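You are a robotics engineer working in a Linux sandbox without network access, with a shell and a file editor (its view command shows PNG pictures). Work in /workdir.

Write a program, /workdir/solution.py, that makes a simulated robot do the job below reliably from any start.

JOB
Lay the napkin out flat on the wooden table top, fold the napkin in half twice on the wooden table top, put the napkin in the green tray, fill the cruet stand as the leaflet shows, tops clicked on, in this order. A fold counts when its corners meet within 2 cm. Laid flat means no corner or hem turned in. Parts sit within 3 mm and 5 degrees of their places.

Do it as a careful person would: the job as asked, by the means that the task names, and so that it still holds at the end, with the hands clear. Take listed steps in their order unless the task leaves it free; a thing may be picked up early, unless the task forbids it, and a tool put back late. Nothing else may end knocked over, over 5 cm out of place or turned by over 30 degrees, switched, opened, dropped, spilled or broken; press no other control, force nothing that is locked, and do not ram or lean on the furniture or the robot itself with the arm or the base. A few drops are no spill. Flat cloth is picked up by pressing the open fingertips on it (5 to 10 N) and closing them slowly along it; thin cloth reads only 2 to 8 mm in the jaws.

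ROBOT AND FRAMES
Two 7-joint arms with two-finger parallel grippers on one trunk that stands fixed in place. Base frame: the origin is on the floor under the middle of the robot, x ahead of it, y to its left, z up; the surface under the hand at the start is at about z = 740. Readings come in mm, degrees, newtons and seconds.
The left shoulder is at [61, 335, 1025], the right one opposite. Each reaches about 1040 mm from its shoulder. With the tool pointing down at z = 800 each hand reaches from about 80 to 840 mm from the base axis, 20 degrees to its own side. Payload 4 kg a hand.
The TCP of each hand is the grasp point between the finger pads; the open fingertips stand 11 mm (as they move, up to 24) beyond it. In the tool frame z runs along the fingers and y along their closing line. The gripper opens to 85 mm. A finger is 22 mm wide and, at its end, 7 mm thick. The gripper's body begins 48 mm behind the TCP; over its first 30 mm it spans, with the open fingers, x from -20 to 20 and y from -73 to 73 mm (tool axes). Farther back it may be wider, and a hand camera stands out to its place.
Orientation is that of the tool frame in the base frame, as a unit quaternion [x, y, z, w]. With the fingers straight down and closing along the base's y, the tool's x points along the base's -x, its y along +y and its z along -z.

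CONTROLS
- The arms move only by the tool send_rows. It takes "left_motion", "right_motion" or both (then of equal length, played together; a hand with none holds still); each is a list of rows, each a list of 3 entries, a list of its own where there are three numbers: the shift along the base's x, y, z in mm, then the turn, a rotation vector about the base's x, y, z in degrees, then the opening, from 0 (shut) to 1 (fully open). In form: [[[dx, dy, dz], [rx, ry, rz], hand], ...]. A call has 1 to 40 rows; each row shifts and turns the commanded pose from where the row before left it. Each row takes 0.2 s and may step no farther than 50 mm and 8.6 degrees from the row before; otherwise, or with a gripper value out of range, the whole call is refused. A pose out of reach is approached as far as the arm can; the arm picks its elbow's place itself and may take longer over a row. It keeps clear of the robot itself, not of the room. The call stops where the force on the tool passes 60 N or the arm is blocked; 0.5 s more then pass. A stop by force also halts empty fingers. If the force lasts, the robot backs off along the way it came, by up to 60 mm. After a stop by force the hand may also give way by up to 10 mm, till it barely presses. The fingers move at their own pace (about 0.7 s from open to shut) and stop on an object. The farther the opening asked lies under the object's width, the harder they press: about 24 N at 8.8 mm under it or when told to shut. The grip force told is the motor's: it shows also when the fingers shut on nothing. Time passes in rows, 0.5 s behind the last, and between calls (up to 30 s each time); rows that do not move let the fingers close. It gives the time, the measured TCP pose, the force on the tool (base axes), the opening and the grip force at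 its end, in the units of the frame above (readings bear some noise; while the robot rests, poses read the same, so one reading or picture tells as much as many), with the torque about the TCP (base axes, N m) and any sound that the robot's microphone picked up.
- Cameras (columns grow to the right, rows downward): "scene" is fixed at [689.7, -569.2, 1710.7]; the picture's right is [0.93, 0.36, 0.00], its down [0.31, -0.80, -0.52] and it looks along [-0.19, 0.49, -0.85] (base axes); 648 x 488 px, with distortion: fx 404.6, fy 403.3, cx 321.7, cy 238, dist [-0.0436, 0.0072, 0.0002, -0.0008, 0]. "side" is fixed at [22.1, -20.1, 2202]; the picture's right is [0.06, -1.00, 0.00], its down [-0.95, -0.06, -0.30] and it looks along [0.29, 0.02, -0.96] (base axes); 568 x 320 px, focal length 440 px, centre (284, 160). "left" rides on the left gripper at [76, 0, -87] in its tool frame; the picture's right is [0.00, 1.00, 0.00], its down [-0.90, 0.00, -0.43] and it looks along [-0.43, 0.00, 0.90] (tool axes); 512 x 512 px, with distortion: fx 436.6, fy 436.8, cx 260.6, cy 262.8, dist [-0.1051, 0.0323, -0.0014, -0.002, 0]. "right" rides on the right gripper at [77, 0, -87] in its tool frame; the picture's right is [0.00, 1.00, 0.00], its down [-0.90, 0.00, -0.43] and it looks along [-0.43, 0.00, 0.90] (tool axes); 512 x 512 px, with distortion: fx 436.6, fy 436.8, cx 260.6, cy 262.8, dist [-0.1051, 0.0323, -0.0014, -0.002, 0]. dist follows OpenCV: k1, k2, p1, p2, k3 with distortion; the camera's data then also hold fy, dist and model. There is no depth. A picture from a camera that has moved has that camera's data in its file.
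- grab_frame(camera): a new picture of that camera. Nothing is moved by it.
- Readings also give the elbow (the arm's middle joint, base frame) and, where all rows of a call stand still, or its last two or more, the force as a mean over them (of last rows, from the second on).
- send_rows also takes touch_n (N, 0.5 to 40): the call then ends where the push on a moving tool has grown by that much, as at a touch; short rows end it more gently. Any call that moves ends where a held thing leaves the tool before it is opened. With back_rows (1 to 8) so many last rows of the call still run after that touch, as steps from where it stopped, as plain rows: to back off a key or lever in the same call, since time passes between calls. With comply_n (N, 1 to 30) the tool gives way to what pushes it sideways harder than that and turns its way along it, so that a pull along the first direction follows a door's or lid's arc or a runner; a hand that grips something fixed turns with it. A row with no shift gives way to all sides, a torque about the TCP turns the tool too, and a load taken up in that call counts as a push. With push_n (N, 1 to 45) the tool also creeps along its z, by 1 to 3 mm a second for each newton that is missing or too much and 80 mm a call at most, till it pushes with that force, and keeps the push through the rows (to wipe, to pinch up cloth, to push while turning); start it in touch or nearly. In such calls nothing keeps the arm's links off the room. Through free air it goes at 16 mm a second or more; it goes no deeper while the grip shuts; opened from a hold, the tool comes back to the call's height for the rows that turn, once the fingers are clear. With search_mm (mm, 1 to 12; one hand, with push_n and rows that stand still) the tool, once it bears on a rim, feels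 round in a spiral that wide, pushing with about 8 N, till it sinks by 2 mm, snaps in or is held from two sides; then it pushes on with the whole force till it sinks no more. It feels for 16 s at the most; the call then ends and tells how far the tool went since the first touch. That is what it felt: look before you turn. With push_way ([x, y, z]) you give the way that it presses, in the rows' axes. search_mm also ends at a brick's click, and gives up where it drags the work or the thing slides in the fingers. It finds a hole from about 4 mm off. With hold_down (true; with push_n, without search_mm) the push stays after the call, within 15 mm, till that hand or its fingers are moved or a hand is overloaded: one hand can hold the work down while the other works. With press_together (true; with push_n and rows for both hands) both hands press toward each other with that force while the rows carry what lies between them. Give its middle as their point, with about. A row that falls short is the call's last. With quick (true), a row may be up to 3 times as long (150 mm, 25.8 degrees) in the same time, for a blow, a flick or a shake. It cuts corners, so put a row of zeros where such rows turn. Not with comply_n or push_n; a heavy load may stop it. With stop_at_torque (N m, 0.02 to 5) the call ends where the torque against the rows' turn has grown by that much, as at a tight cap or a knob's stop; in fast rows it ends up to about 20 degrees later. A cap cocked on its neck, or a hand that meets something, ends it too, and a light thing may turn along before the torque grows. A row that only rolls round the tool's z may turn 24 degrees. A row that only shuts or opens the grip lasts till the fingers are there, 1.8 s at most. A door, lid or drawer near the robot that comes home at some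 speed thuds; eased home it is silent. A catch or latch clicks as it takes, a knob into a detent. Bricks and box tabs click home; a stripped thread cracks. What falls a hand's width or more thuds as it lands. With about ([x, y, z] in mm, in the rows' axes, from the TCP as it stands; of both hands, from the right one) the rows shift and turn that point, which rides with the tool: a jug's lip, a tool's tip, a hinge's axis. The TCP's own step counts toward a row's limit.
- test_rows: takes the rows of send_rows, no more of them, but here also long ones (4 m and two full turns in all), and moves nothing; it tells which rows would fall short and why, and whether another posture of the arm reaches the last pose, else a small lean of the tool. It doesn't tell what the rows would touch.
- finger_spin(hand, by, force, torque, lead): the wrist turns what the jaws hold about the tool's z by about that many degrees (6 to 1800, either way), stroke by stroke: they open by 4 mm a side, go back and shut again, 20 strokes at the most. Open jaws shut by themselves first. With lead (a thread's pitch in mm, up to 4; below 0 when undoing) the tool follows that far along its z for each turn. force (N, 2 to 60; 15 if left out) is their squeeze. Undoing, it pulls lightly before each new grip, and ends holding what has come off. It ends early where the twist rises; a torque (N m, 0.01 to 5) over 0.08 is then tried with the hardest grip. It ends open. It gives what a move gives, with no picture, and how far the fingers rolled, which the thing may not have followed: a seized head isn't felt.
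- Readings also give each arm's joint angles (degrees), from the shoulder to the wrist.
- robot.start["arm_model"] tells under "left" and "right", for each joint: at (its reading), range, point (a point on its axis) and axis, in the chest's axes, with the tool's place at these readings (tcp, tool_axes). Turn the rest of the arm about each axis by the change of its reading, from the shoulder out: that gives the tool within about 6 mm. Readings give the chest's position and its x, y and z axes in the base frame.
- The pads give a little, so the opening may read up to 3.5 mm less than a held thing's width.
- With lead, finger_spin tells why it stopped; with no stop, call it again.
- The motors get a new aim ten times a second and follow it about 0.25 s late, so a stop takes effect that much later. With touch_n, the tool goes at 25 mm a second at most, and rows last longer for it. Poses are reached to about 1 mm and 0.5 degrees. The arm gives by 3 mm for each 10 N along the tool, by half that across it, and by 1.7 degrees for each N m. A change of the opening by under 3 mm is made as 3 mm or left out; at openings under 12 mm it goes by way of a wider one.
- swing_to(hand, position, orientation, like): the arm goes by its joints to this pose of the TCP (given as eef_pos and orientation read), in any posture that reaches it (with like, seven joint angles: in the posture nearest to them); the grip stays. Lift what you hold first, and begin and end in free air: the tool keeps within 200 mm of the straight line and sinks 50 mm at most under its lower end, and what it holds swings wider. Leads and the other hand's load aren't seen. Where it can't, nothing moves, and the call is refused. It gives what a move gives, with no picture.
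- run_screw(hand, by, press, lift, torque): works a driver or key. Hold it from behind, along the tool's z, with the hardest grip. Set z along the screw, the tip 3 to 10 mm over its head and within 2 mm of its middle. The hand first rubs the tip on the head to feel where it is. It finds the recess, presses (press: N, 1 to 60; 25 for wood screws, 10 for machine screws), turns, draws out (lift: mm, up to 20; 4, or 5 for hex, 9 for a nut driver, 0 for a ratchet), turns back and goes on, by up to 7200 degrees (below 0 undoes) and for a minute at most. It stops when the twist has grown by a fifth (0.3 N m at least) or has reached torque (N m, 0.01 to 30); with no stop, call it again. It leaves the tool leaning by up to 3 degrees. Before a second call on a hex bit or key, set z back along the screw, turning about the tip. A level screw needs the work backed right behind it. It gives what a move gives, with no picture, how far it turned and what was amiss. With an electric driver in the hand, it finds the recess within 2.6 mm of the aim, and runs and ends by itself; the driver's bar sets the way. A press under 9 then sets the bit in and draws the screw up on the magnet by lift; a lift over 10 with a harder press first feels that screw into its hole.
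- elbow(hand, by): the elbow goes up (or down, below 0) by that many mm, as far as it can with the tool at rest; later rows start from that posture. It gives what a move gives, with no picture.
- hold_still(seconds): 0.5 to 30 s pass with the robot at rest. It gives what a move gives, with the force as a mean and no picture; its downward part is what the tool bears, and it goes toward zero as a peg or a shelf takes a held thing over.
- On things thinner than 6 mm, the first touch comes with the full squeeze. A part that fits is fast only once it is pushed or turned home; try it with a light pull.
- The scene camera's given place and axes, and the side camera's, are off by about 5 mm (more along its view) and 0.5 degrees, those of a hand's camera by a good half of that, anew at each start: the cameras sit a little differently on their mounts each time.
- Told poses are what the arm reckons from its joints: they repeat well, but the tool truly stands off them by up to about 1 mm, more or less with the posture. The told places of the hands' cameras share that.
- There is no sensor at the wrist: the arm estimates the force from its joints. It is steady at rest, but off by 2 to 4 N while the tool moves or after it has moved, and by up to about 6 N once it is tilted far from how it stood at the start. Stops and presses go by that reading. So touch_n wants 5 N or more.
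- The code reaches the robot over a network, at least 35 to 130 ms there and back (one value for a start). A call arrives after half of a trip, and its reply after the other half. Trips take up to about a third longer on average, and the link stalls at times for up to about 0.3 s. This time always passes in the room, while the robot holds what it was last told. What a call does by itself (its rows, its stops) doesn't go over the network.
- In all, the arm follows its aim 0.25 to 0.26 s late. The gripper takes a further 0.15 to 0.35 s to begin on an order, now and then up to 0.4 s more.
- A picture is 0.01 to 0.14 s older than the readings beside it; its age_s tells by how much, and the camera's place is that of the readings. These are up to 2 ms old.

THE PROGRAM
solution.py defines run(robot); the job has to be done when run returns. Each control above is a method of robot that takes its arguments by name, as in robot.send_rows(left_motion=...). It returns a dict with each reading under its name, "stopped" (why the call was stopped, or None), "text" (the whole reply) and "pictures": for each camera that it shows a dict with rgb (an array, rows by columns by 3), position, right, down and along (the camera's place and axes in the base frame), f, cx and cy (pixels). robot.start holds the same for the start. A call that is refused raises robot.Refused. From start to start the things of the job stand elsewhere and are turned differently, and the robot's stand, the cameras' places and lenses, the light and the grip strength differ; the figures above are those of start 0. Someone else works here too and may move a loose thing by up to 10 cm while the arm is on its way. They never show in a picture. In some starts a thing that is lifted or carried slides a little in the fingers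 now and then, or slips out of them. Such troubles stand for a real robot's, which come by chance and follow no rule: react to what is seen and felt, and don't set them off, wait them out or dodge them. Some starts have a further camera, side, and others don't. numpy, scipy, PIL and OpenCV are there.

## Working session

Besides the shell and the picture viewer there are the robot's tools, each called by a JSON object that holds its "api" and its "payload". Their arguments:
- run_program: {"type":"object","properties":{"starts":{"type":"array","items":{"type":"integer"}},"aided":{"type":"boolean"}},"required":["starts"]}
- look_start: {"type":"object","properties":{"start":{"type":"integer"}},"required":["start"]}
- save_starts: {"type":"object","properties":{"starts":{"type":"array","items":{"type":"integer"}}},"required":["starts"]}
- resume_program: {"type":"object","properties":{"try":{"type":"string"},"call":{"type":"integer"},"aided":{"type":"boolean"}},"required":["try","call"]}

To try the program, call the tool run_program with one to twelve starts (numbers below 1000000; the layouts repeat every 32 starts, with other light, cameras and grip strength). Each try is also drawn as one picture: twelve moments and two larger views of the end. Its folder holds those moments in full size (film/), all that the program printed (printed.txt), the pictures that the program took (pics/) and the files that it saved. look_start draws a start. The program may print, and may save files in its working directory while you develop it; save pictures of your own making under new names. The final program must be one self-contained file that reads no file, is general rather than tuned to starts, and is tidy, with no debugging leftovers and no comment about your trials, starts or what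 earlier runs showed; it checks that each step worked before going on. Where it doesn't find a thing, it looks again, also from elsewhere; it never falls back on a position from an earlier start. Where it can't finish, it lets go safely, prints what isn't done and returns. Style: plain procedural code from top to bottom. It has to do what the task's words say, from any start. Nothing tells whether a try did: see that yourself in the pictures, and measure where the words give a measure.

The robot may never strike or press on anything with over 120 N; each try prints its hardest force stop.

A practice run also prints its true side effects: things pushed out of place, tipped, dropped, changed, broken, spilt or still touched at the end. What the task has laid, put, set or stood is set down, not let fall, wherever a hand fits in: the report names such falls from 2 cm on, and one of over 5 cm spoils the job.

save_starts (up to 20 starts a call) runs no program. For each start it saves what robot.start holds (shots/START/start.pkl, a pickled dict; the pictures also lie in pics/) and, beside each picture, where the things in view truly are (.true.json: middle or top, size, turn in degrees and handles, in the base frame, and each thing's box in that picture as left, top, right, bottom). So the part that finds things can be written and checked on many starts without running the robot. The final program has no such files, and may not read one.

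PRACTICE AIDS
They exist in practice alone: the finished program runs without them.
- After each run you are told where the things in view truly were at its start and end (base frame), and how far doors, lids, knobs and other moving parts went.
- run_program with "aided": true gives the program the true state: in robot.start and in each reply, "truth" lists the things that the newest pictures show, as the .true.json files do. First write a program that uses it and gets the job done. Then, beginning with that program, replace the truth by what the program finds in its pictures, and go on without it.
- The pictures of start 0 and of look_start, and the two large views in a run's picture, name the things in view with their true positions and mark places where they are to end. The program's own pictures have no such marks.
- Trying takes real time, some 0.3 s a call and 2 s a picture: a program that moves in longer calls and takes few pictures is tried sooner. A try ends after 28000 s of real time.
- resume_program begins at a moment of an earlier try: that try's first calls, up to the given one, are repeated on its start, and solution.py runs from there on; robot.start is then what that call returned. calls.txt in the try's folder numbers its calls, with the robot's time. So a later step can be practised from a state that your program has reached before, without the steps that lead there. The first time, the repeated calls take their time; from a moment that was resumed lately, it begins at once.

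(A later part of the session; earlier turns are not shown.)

```bash
cd /workdir; cat dev/p7_napkin.py
```

```text
# ---------------------------------------------------------------- handling the napkin

SIDE = {"left": 1, "right": -1}
FINGERS = 24.0
# Where the fingers pinch a corner: along the hem between the hands, and in from it.
CORNER_PINCH = [37.0, 15.0]
PINCH_WIDTH = 44
# The corners of a fold have to be seen closer together than this on the table, and in the tray, where it lies less level.
CORNERS_MEET = (19.0, 23.0)
# How the flap's hinge runs to the hem when the strip's end is stood up, and the least that the jaws read on two layers.
FLAP_ANGLE, TWO_LAYERS = 60.0, 1.75
# The heading, from the tray's own, along which the napkin is drawn in: near the tray's diagonal, but clear of the leaflet.
TRAY_APPROACH = 122.0
# How far in from the closed corner the inner finger stands, and how wide the jaws are, to take the folded napkin.
CLOSED_CORNER_PINCH = (50, 60)
MOST_PASSES, MOST_FOLDS = 14, 4


def near_edge():
    return state["board"]["foot"][0] + TABLE_MIDDLE[0] - TABLE_SIZE[0] / 2


def far_edge(y):
    """How far from the robot the spread napkin can lie before it meets the leaflet."""
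    x, far_hem = 900.0, np.array([(0, y + side * NAPKIN / 2, TABLE) for side in (1, -1)])
    while local(state["leaflet"], far_hem + [x, 0, 0])[:, 0].max() > 0:
        x -= 4
    return x


def work_middle():
    """The middle of the free strip between the board, the tray, the leaflet and the table's near edge."""
    board, tray = state["board"]["foot"], state["tray"]
    tray_side = tray["foot"][1] - TRAY[0] / np.sqrt(2) * np.cos(np.radians(abs(wrap(tray["yaw"], 90)) - 45))
    y = (board[1] + BOARD[1] / 2 + tray_side) / 2
    return np.array([min(max(470.0, near_edge() + NAPKIN / 2 + 55), far_edge(y) - NAPKIN / 2 - 40), y])


def see_napkin(place, z=TABLE + 1):
    """The whole napkin as the left camera sees it from above; it is searched for if it is not at the place."""
    if distance(position("right"), REST["right"]) > 5:
        rest("right")
    elsewhere = [work_middle() + offset for offset in ((0, 0), (0, 300), (0, -200))]
    for _ in range(7):
        picture = view_from("left", place - [68, 0], 520, 0.0)
        shape = napkin_shape([picture], place, z)
        if shape is None:
            place = elsewhere[0]
            elsewhere = elsewhere[1:] + [place]
            continue
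        shape["picture"] = picture
        middle = (shape["outline"].min(0) + shape["outline"].max(0)) / 2
        around = np.c_[shape["outline"], 0 * shape["outline"][:, 0] + z][:, None] + np.mgrid[-9:10:18, -9:10:18, :1].reshape(3, -1).T
        if distance(middle, place) < 25 or distance(middle, place) < 90 and sample(picture["clear"], project(picture, around)).min() > 0.5:
            return shape
        place = middle
    raise Unfinished("the napkin was not found")


def tip_pose(hand, tip, yaw, pitch=0.0, roll=0.0, fingers=FINGERS):
    """The pose with the fingertips' lowest edge at a point, leaning as much more as the arm's reach asks."""
    way = outward = direction(bearing(hand, tip))
    if abs(direction(yaw) @ outward) > 0.6 and tip[2] < TABLE + 40:
        way = direction(yaw)
    elif tip[0] < 420 and tip[2] > TABLE + 120 and distance(tip, SHOULDER[hand]) < 520:
        way = direction(0)
    for more in sorted(range(-48, 49, 2), key=abs) + [0]:
        axes = tool_axes(yaw, direction(yaw) * pitch + direction(yaw + 90) * roll + way * more)
        point = tip - axes[:, 2] * fingers + UP * 11 * abs(axes[2, 0])
        if wrist_in_range(hand, point, axes):
            break
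    return point, axes


def fingertips(hand):
    return position(hand) + orientation(hand)[:, 2] * FINGERS


def pair_at(middle, z, angle, span, turns, fingers=FINGERS):
    """Poses of both hands, `span` apart on a line that runs toward the left one; turns are (yaw off the line, pitch, roll)."""
    return {hand: tip_pose(hand, at_height(middle + direction(angle) * SIDE[hand] * span / 2, z),
                           angle + turns[hand][0], *turns[hand][1:], fingers=fingers) for hand in turns}


def gap_between(poses, width):
    balls = hand_balls(width)
    left, right = (poses[hand][0] + balls[:, :3] @ poses[hand][1].T for hand in HANDS)
    return float((np.linalg.norm(left[:, None] - right, axis=2) - balls[:, 3] - balls[:, 3:]).min())


def strain(hand, pose, width):
    """How awkward a pose is for an arm: its lean, its wrist's turn and how near it comes to things."""
    yaw, lean = yaw_and_lean(pose[1])
    swing = abs(wrap(yaw - bearing(hand, pose[0])))
    return (np.linalg.norm(lean) / 12 + max(swing - 130, 0) ** 2 / 150 + max(5 - hand_room([pose], width), 0)
            + 50 * (not wrist_in_range(hand, *pose)))


def plan_pair(stages, span, yaws, width, roll=0.0):
    """The least awkward turns for both hands through stages (middle, z, angle), the first of them on the cloth, and their cost."""
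    options = {hand: [] for hand in HANDS}
    for hand in HANDS:
        for yaw in yaws[hand]:
            for pitch in range(-24, 25, 6):
                turns = (yaw, pitch, roll * np.sin(np.radians(yaw + 90)))
                poses = [pair_at(*stage, span, {hand: turns})[hand] for stage in stages]
                askew = abs(poses[0][1][2, 1]) * 57 - abs(roll)
                cost = np.mean([strain(hand, pose, width * (pose is poses[0])) for pose in poses]) + abs(askew)
                options[hand].append((cost, turns, poses))
    plans = [(left[0] + right[0] + max(38 - min(gap_between(dict(zip(HANDS, poses)), width) for poses in zip(left[2], right[2])), 0) / 4,
              {"left": left[1], "right": right[1]}) for left in options["left"] for right in options["right"]]
    return min(plans, key=lambda plan: plan[0])


def come_over(poses, width, height):
    """Brings the hands to a height over poses, round each other and the things. False if the arms cannot get there."""
    over = {hand: (point + UP * height, axes) for hand, (point, axes) in poses.items()}
    ways = []
    for hand in poses:
        state["grip"][hand] = width
        raise_elbow(hand)
    for level, aside in ((0, 0), (910, 0), (910, 70), (910, 150), (980, 150), (980, 240)):
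        stops = [{hand: eased(hand, at_height(point + [0, SIDE[hand] * aside, 0], max(point[2], level)), axes)
                  for hand, (point, axes) in ends.items()}
                 for ends in ({hand: (position(hand), orientation(hand)) for hand in poses}, over)]
        paths = route(stops + [over], 42)
        room = min(hand_room(path, width) for path in paths.values())
        if len(poses) == 2:
            room = min(room, *(gap_between(dict(zip(paths, both)), width) - 30 for both in zip(*paths.values())))
        ways.append((-min(room, 12) // 3, len(ways), paths))
    for _, _, paths in sorted(ways):
        if in_reach({hand: paths[hand] + [poses[hand]] for hand in poses}):
            return not follow(paths)
    return False


def holding(hands=HANDS):
    return all(opening(hand) > 0.7 for hand in hands)


def clear_off(hands=HANDS):
    """Opens the fingers a little and lifts them off the cloth."""
    set_grip(hands, [12, 24])
    follow(path_to({hand: eased(hand, position(hand) + UP * 90, orientation(hand)) for hand in hands}, 25))


def slide_fingers(ways, widths, force):
    """Takes pressed fingers through openings while each hand moves its way by half of the change, so one finger stays put."""
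    start = state["grip"][next(iter(ways))]
    steps = np.abs(np.diff([start, *widths])) / 2
    state["grip"].update({hand: float(widths[-1]) for hand in ways})
    send({f"{hand}_motion": [[[*(way * step).tolist(), 0.0], [0.0, 0.0, 0.0], float(width) / FULL_OPENING]
                             for step, width in zip(steps, widths)] for hand, way in ways.items()}, push_n=force)


def pinch_up(poses, width, way=np.zeros(2), force=8):
    """Presses the open fingertips on the cloth under them and closes them along it."""
    hands = list(poses)
    follow(path_to({hand: (point - axes[:, 2] * 6, axes) for hand, (point, axes) in poses.items()}, 8), touch_n=12)
    set_grip(hands, [width] * (force - 1), push_n=force)
    slide_fingers({hand: way for hand in hands}, np.linspace(width, 0, 6)[1:], force - 1)
    shift(hands, UP * 12, 10)


def pinch(poses, width, way=np.zeros(2)):
    """Pinches the cloth at the poses, wider where it slides out. True if each hand then holds it; if not, all have let go."""
    if not come_over(poses, width, 50):
        return False
    pinch_up(poses, width, way)
    missed = {hand: pose for hand, pose in poses.items() if not holding([hand])}
    if missed:
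        set_grip(missed, [width + 10])
        pinch_up(missed, width + 10, way)
    held = holding(poses)
    if not held:
        clear_off(list(poses))
    return held


def lay_down(start, end, floor, hang, angle, span, turns):
    """Lowers hanging cloth along a curve that brushes its hem back on the table and keeps it drawn out behind the hands."""
    shares = np.linspace(0, 1, int(distance(start, end) / 13))
    heights = floor + 6 + hang * (1 - shares ** 1.6) + 24 * np.maximum(1 - shares / 0.2, 0) ** 2
    stops = [pair_at(start + (end - start) * share, z, angle, span, turns) for share, z in zip(shares, heights)]
    follow(route(stops[:1], 20))
    if follow(route(stops[1:])):
        follow(route(stops[-1:], 15), touch_n=15)


def laying_line(way):
    """Where the hands begin and end as they lay the napkin down away from the robot (1) or toward it (-1)."""
    x, y = work_middle()
    end = x + NAPKIN / 2 - CORNER_PINCH[1] if way > 0 else max(near_edge() + 34, 245)
    start = max(end - 390, 235) if way > 0 else min(end + 390, far_edge(y) - 8)
    return np.array([start, y]), np.array([end, y])


def hold_at(shape, point, along, inward, worth, red=None):
    """A place to pinch along a hem. It is worth less on a fold or where the cloth stands up: layers that are pinched together cling."""
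    patch = point + np.mgrid[-30:31:4, -13:-2:5].reshape(2, -1).T @ np.array([along, inward])
    worth -= 1.6 * max(0.85 - hem_match(shape["picture"], point - inward * CORNER_PINCH[1], along, inward), 0)
    return {"point": point, "along": along, "inward": inward, "red": red, "worth": worth - np.clip(0.04 * (bulge(shape, patch) - 4), 0, 0.3)}


def possible_holds(shape):
    """Corners and stretches of the outline, each as held for the hem that leaves it anticlockwise and for the one that leaves clockwise."""
    holds, line = [], shape["outline"]
    for corner in true_corners(shape):
        hems = [corner["hems"], corner["hems"][::-1]]
        least = min(hem_match(shape["picture"], corner["point"] + 24 * along, along, inward) for along, inward in hems)
        if corner["score"] > 0.27:
            worth = 0.75 + min(corner["score"], 0.6) / 2 - max(0.75 - least, 0)
            holds.append([hold_at(shape, corner["point"] + CORNER_PINCH @ axes, *axes, worth, red)
                          for axes, red in zip(hems, (corner["red"], corner["red"][::-1]))])
    for behind, point, ahead in zip(*(np.roll(line, step, axis=0)[::16] for step in (28, 0, -28))):
        along, middle = unit(ahead - behind), (ahead + behind) / 2
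        inward = direction(heading(along) + 90)
        holds.append([hold_at(shape, (middle + point) / 2 + inward * CORNER_PINCH[1], sense * along, inward, 0.6 - distance(point, middle) / 40)
                      for sense in (1, -1)])
    return holds


def fetch_napkin(shape):
    """Lifts the napkin with one hand off whatever it lies on and lays it lengthwise in the free strip."""
    ways = []
    for hold, _ in possible_holds(shape):
        on_tray = np.abs(local(state["tray"], at_height(hold["point"], 0))[:2]).max() < TRAY[0] / 2
        tip, worth = at_height(hold["point"], floor_at(hold["point"]) + 5 * on_tray), hold["worth"] + 0.08 * state["random"].normal()
        for hand in HANDS:
            for way in (1, -1):
                yaw = heading(-way * hold["inward"])
                ways.append((strain(hand, tip_pose(hand, tip, yaw), PINCH_WIDTH) + (hand == "right") - 15 * worth, hand, tip, yaw, way))
    _, hand, tip, yaw, way = min(ways, key=lambda entry: entry[0])
    if hand == "right":
        rest("left")
    if pinch({hand: tip_pose(hand, tip, yaw)}, PINCH_WIDTH):
        turns, (start, end) = {hand: (0.0, 0.0, 0.0)}, laying_line(way)
        lifted = tip[:2] + (shape["cells"].mean(0) - tip[:2]) * 0.6
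        follow(route([{hand: tip_pose(hand, at_height(lifted, TABLE + 370), yaw)}, pair_at(start, TABLE + 370, 0, 0, turns)], 35))
        lay_down(start, end, TABLE + 10, 335, 0, 0, turns)
        clear_off([hand])


def share_a_hem(first, second):
    """Whether two holds are corners whose stripes tell that one hem runs between them."""
    return bool(first["red"] and second["red"]) and first["red"][0] == second["red"][0] and first["red"][1] != second["red"][1]


def ways_to_hold(shape):
    """Pairs of places to lift the napkin by, with their worth: best are two of its corners that share a hem."""
    holds, ways = possible_holds(shape), []
    for first, _ in holds:
        for _, second in holds:
            between = second["point"] - first["point"]
            if 135 < np.linalg.norm(between) < NAPKIN - 40:
                facing = (first["along"] - second["along"]) @ unit(between) / 2
                worth = first["worth"] + second["worth"] + (0.3 + open_share(shape) ** 2) * facing + np.linalg.norm(between) / 600
                ways.append((worth + 0.35 * share_a_hem(first, second), first, second))
    return ways


def plan_spreading(left, right):
    """How the hands pinch at two places and which way they then draw the napkin out, and the cost of it."""
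    between = left["point"] - right["point"]
    plan = {"middle": (left["point"] + right["point"]) / 2, "angle": heading(between), "span": np.linalg.norm(between), "off": {},
            "holds": {"left": left, "right": right}}
    yaws, bulk = {}, 0.0
    for hand, hold in zip(HANDS, (left, right)):
        swing = wrap(heading(hold["along"]) + SIDE[hand] * 90 - bearing(hand, hold["point"]))
        plan["off"][hand] = np.clip(swing, -135, 135) - swing
        yaws[hand] = [bearing(hand, hold["point"]) + np.clip(swing, -135, 135) - plan["angle"]]
        bulk += hold["inward"] @ direction(heading(hold["along"]) + SIDE[hand] * 90)
    plan["way"] = 1 if bulk < -0.5 else -1
    plan["z"] = max(floor_at(left["point"]), floor_at(right["point"]))
    cost, plan["turns"] = plan_pair([(plan["middle"], plan["z"], plan["angle"])], plan["span"], yaws, PINCH_WIDTH)
    crossed = max(abs(wrap(plan["angle"] - 90)) - 95, 0)
    return cost + sum(map(abs, plan["off"].values())) / 12 + crossed / 8 + 2 * (plan["way"] < 0), plan


def choose_holds(shape, boldness):
    """The best plan to spread the napkin, or None; the bolder, the more of a chance the lesser ones get."""
    ways = [(worth + boldness * state["random"].normal(), first, second) for worth, first, second in ways_to_hold(shape)]
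    plans = []
    for worth, first, second in sorted(ways, key=lambda way: -way[0])[:60]:
< truncated lines 287-339 >
...ys(HANDS, yaws), width, roll * (1 - flip / 90))
            plans.append((cost + crossed / 8, turned, turns))
    return min(plans, key=lambda plan: plan[0])


def draw_apart(first, second, width, by):
    """Presses the fingertips of both hands on two places of the cloth and draws them apart. False if they cannot get there."""
    middle, span = (first + second) / 2, distance(first, second)
    _, ((_, _, angle),), turns = both_ways([(middle, TABLE, heading(second - first))], span, (0, 180), width)
    over, on = (pair_at(middle, TABLE + up, angle, span - narrower, turns, fingertip_reach(width)) for up, narrower in ((20, 14), (4, 0)))
    if not come_over(over, width, 25):
        return False
    follow(route([over, on], 10))
    set_grip(HANDS, [width] * 4, push_n=6)
    step = at_height(direction(angle), 0) * by / 10
    follow({hand: [(position(hand) + SIDE[hand] * step * count, orientation(hand)) for count in range(1, 6)] for hand in HANDS}, push_n=5)
    shift(HANDS, UP * 45, 25)
    return True


def smooth(shape):
    """Draws ridges out with open fingers, on two lines along each thread, where the napkin lies too narrow. False if none was drawn."""
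    corners, line, pulls = as_rectangle(shape)[0], shape["outline"], 0
    for turns, share in ((0, 0.3), (0, 0.7), (1, 0.3), (1, 0.7)):
        first, second, third, fourth = np.roll(corners, turns, axis=0)
        start, end = first + (second - first) * share, fourth + (third - fourth) * share
        middle, way = (start + end) / 2, unit(end - start)
        frame = np.array([way, [-way[1], way[0]]])
        along, aside = ((line - middle) @ frame.T).T
        ends = [np.mean([along[np.argmin(np.abs(aside - finger) + 999 * (along * sense < 0))] for finger in (-42, 42)]) - 6 * sense
                for sense in (1, -1)]
        under = [middle + (np.mgrid[-4:3:3, -4:5:4].reshape(2, -1).T * np.sign(end) + [end, finger]) @ frame for end in ends for finger in (-45, 45)]
        slack = NAPKIN - 12 - (ends[0] - ends[1])
        if slack > 7 and max(bulge(shape, patch, 50) for patch in under) < 8:
            pulls += draw_apart(middle + way * ends[0], middle + way * ends[1], FULL_OPENING, slack + 4)
    return pulls > 0


def pull_tips(shape):
    """Draws the pleats out of the hem that lies the most too short, by the tips at its ends. False if there is none."""
    corners, tips, hems = as_rectangle(shape)[0], free_tips(shape), []
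    for first, second in ((3, 0), (0, 1), (1, 2), (2, 3)):
        if tips[first] is not None and tips[second] is not None:
            along = unit(corners[second] - corners[first])
            inward = direction(heading(along) + 90) * 9
            hems.append((NAPKIN - (tips[second] - tips[first]) @ along, tips[first] + inward + along * 2, tips[second] + inward - along * 2))
    slack, first, second = max(hems, key=lambda hem: hem[0], default=(0, None, None))
    return slack > 12 and draw_apart(first, second, 0.0, slack + 3)


def on_free_wood(shape):
    line = np.c_[shape["outline"], np.zeros(len(shape["outline"])) + TABLE]
    return board_distance(line[:, :2]).min() > -5 and room_at(line).min() > -5


def lay_flat():
    """Works on the napkin until it lies flat on the wood: it is spread and smoothed, and spread anew if that is not enough."""
    passes, misses, remedies = 0, 0, []
    while True:
        shape = see_napkin(work_middle())
        add_relief(shape, view_aslant("left", shape["picture"]))
        _, sides, stray = as_rectangle(shape)
        if sides.min() > NAPKIN - 50 and stray < 35:
            while remedies and not remedies[0](shape):
                remedies.pop(0)
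            if remedies:
                remedies.pop(0)
                continue
            if open_share(shape) > 0.955 and nothing_turned_in(shape, 11 if passes < 4 else 15) and on_free_wood(shape):
                return shape
        if passes == MOST_PASSES:
            raise Unfinished("the napkin could not be laid flat")
        passes, remedies = passes + 1, [smooth, pull_tips, pull_tips, pull_tips, smooth, pull_tips]
        plan = misses < 3 and not in_tray(shape) and choose_holds(shape, 0.04 * min(passes - 1, 4) + 0.12 * misses)
        if plan:
            misses = 0 if spread(plan) else misses + 1
        else:
            fetch_napkin(shape)
            misses = 0


def leaning(hand, tip, yaw, lean):
    """The pose with the fingertips at a point and as much of a lean as the arm's reach allows."""
    for share in np.linspace(1, 0, 13):
        axes = tool_axes(yaw, lean * share)
        if wrist_in_range(hand, tip - axes[:, 2] * FINGERS, axes):
            return tip - axes[:, 2] * FINGERS, axes
    return tip_pose(hand, tip, yaw)


def fold_first(shape):
    """Lifts the flat napkin by its midline and lays it down toward the left, so that the halves lie on each other.

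    The left hand keeps hold of the crease's far end. Returns the strip's corners and that hand's pitch on the cloth, or None.
    """
    middle, corners = work_middle(), as_rectangle(shape)[0]
    far, near = (hem_middle(shape["picture"], *corners[pair]) for pair in ([1, 2], [3, 0]))
    centre, span, angle = (far + near) / 2, distance(far, near) - 32, heading(far - near)
    start, end = middle - [0, 145], middle + [0, 120]
    stages = [(centre, TABLE, angle), (start, TABLE + 165, 0), (end, TABLE, 0)]
    _, turns = plan_pair(stages, span, {"left": (0,), "right": (0, 180)}, 38)
    if not pinch(pair_at(*stages[0], span, turns), 38):
        return None
    pitch = yaw_and_lean(orientation("left"))[1] @ direction(angle)
    follow(route([pair_at(centre - [0, 30], TABLE + 170, angle, span, turns)], 20))
    lay_down(start, end, TABLE, 135, 0, span * 1.02, turns)
    set_grip(["right"], [12, 24])
    for hand in HANDS:
        raise_elbow(hand, 8)
    follow(route([{"right": (position("right") + [0, -aside, 35], orientation("right"))} for aside in (0, 70)], 30))
    move("right", *tip_pose("right", at_height(middle - [60, 130], TABLE + 200), 0), speed=30)
    strip = napkin_shape([view_from("right", middle - [70, 40], 470, 0.0)], middle + [0, 60])
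    if strip and holding(["left"]):
        strip["outline"] = strip["outline"][np.linalg.norm(strip["outline"] - fingertips("left")[:2], axis=1) > 80]
        corners, sides, _ = as_rectangle(strip)
        if np.abs(sides - [NAPKIN, NAPKIN / 2] * 2).max() < 20:
            return corners, pitch
    clear_off(["left"])
    return None


def take_loose_corners(angle, pitch):
    """The left hand stands the strip's far end up as a flap. The right hand runs along its hem and takes both loose corners by their faces.

    Till its hem is in the jaws the flap leans outward, so that the upper layer rests on the lower one.
    """
    hinge, outward, height = direction(angle + 180 - FLAP_ANGLE), direction(angle + 90 - FLAP_ANGLE), 97.0
    foot = at_height(fingertips("left")[:2] - outward * height, TABLE + 6)
    flat, low, high, upright = (
        leaning("left", foot + height * at_height(outward * direction(90 * share)[0], direction(90 * share)[1]),
                angle - FLAP_ANGLE * share, -hinge * (FLAP_ANGLE + pitch) * share) for share in (0.05, 0.3, 0.55, 1))

    def on_flap(tilt, out, along):
        tilted = turn(at_height(hinge, 0) * tilt)
        tip = foot + tilted @ (UP * height + upright[1] @ turn([0, -pitch, 0]) @ [out, -8, along])
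        return {"left": (foot + tilted @ (upright[0] - foot), tilted @ upright[1]), "right": leaning("right", tip, angle - FLAP_ANGLE, hinge * 25)}

    point, axes = on_flap(0, -10, 122)["right"]
    waiting = eased("right", point - axes[:, 2] * 70 + UP * 40, axes)
    state["grip"]["right"] = 60
    if travel("right", *waiting):
        return False
    for tilt, deeper in ((16, 0), (28, 4), (8, 4)):
        follow(route([{"left": pose} for pose in (low, high, on_flap(tilt, 0, 0)["left"])], 15))
        follow(route([on_flap(tilt, 40, 75), on_flap(tilt, -14 - deeper, 75)], 15))
        set_grip(["right"], [40, 25, 13, 13])
        follow(route([on_flap(0, -22 - deeper, 126)], 8))
        set_grip(["right"], [0, 0])
        if opening("right") > TWO_LAYERS:
            return True
        set_grip(["right"], [60])
        move("right", *waiting, speed=15)
        follow(route([{"left": pose} for pose in (high, low, flat)], 15))
    return False


def fold_second(corners, pitch):
    """Carries the strip's far end over to its near end, along a line that neither drags the lower half nor rolls the crease."""
    angle = heading(corners[1] - corners[0])
    along, across = direction(angle), direction(angle + 90)
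    if take_loose_corners(angle, pitch):
        span = np.linalg.norm(fingertips("left") - fingertips("right")) - 2
        stops = []
        for far, z, yaw, outward, back in ((160, 134, -90, 58, 0), (101, 76, -130, 50, 18), (36, 17, -165, 38, 35), (20, 11, -170, 35, 35)):
            right = at_height(corners[0] + along * far + across * 11, TABLE + z)
            stops.append({"left": leaning("left", right + at_height(across * span - along * 11, 0), angle + yaw, -across * outward),
                          "right": leaning("right", right, angle - 90, along * back + across * outward / 6)})
        follow(route(stops, 16))
    set_grip(HANDS, [8, 14])
    follow(path_to({hand: (position(hand) - orientation(hand)[:, 2] * 35, orientation(hand)) for hand in HANDS}, 10))
    clear_off()
    for hand in HANDS:
        rest(hand)
    return see_napkin(corners[0] + (along + across) * NAPKIN / 4)


def locate_tray():
    """Fixes the tray's place from above; it is looked for from farther off if it is not where it was."""
    for away, reach in ((490, 30), (600, 150), (660, 150)):
        near = state["tray"]["foot"][:2]
        tray = find_patch([view_from("left", near, away, 0.0)], "tray", TRAY, TABLE + TRAY[2] - 2, near, reach, range(-45, 45, 5))
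        if tray["score"] > 0.45:
            state["tray"] = tray
            return
    raise Unfinished("the tray was not found")


def slide_pressed(place, goal, yaw, width):
    """Slides cloth along the table under the left hand's pressing fingertips, which turn from a yaw to none."""
    start, end = (tip_pose("left", at_height(xy, TABLE + 5), angle, fingers=fingertip_reach(width)) for xy, angle in ((place, yaw), (goal, 0)))
    if come_over({"left": start}, width, 45):
        move("left", *start, speed=10, touch_n=14)
        set_grip(["left"], [width] * 6, push_n=7)
        move("left", at_height(end[0], position("left")[2]), end[1], speed=12, push_n=6)
        shift(["left"], UP * 60, 25)


def slide_to_tray(shape):
    """Slides the folded napkin until its closed corner points into the tray."""
    corners, ahead = as_rectangle(shape)[0], wrap(state["tray"]["yaw"], 90) + TRAY_APPROACH
    goal, angle = state["tray"]["foot"][:2] - direction(ahead) * 275, ahead - heading(corners[2] - corners[0])
    while room_at(at_height(goal + direction(ahead - 90) * NAPKIN / 2.8, TABLE), ["tray"]) < 15:
        goal[0] -= 5
    slide_pressed(corners.mean(0), goal, -angle, FULL_OPENING)
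    return see_napkin(goal)


def put_in_tray(shape):
    """Takes the closed corner with one finger on the napkin and one beyond it, and draws it in straight and low over the rim."""
    corners, middle, square = as_rectangle(shape)[0], state["tray"]["foot"][:2], wrap(state["tray"]["yaw"], 90)
    closed = min(corners, key=lambda corner: distance(corner, middle))
    ahead, (inset, width) = heading(closed - corners.mean(0)), CLOSED_CORNER_PINCH
    start, end = closed - direction(ahead) * inset, middle + direction(square + 131) * (108 - inset * 0.72)
    pose = tip_pose("left", at_height(start + direction(ahead) * width / 2, TABLE + 2), ahead - 90, 0, -3, fingertip_reach(width))
    if not pinch({"left": pose}, width, -direction(ahead)):
        return see_napkin(corners.mean(0))
    follow(route([{"left": leaning("left", at_height(start + (end - start) * share, TABLE + z), ahead + (square + 131 - ahead) * share - 90,
                                   -direction(ahead) * back)}
                  for share, z, back in ((0.06, 45, 12), (0.2, 58, 20), (0.45, 58, 20), (0.7, 55, 20), (1, 14, 20))], 14))
    set_grip(["left"], [13, 25, 37, 37])
    withdraw("left", 80)
    return see_napkin(middle, TABLE + 9)


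def in_tray(shape):
    line = np.c_[shape["outline"], np.zeros(len(shape["outline"]))]
    return np.abs(local(state["tray"], line)[:, :2]).max() < TRAY[0] / 2 + 3


def free_run(place, way):
    """How far the left hand can slide cloth from a place before it meets a thing or nears the table's edge."""
    for length in range(10, 130, 10):
        goal = at_height(place + way * length, TABLE)
        if goal[0] < min(place[0], near_edge() + 70) or hand_room([tip_pose("left", goal, 0)], 14, ["stand"]) < 12:
            break
    return length - 10


def uncover_stand():
    """Draws the napkin off the stand, if it lies on it, by a flat place far from it."""
    for _ in range(4):
        shape = see_napkin(work_middle() - [0, 60])
        cells = np.c_[shape["cells"], np.zeros(len(shape["cells"]))]
        if "stand" in state and (np.abs(local(state["stand"], cells)[:, :2]).max(1) < STAND[0] / 2).sum() < 120:
            return
        add_relief(shape, view_aslant("left", shape["picture"]))
        stand = state.get("stand", state["board"])["foot"][:2]
        hold = max((hold for pair in possible_holds(shape) for hold in pair),
                   key=lambda hold: hold["worth"] + distance(hold["point"], stand) / 300 + min(room_at(at_height(hold["point"], TABLE)), 45) / 30)
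        away = heading(hold["point"] - stand)
        runs = [(free_run(hold["point"], direction(away + aside)), aside) for aside in range(-75, 76, 25)]
        length, aside = max(runs, key=lambda run: (run[0] + 1) * direction(run[1] * 0.8)[0])
        slide_pressed(hold["point"], hold["point"] + direction(away + aside) * length, 0, 14)
        if "stand" not in state:
            rest("left")
            survey()
    rest("left")
    survey(["stand"])


def do_napkin():
    """A fold whose corners do not meet is shaken out and made anew."""
    for _ in range(MOST_FOLDS):
        shape = lay_flat()
        corners = as_rectangle(shape)[0]
        top_colours = corner_near(shape["picture"], corners[2], heading(corners[3] - corners[2]), 9)["red"]
        strip = fold_first(shape)
        if not strip or corner_gap(shape := fold_second(*strip), top_colours, 0) > CORNERS_MEET[0]:
            continue
        locate_tray()
        shape = slide_to_tray(see_napkin(shape["cells"].mean(0)))
        for _ in range(3):
            if distance(shape["cells"].mean(0), state["tray"]["foot"]) > TRAY[0]:
                shape = put_in_tray(shape)
        locate_tray()
        if in_tray(shape) and corner_gap(shape, top_colours, 1) < CORNERS_MEET[1]:
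            return
    raise Unfinished("the napkin could not be folded neatly and put in the tray")
```

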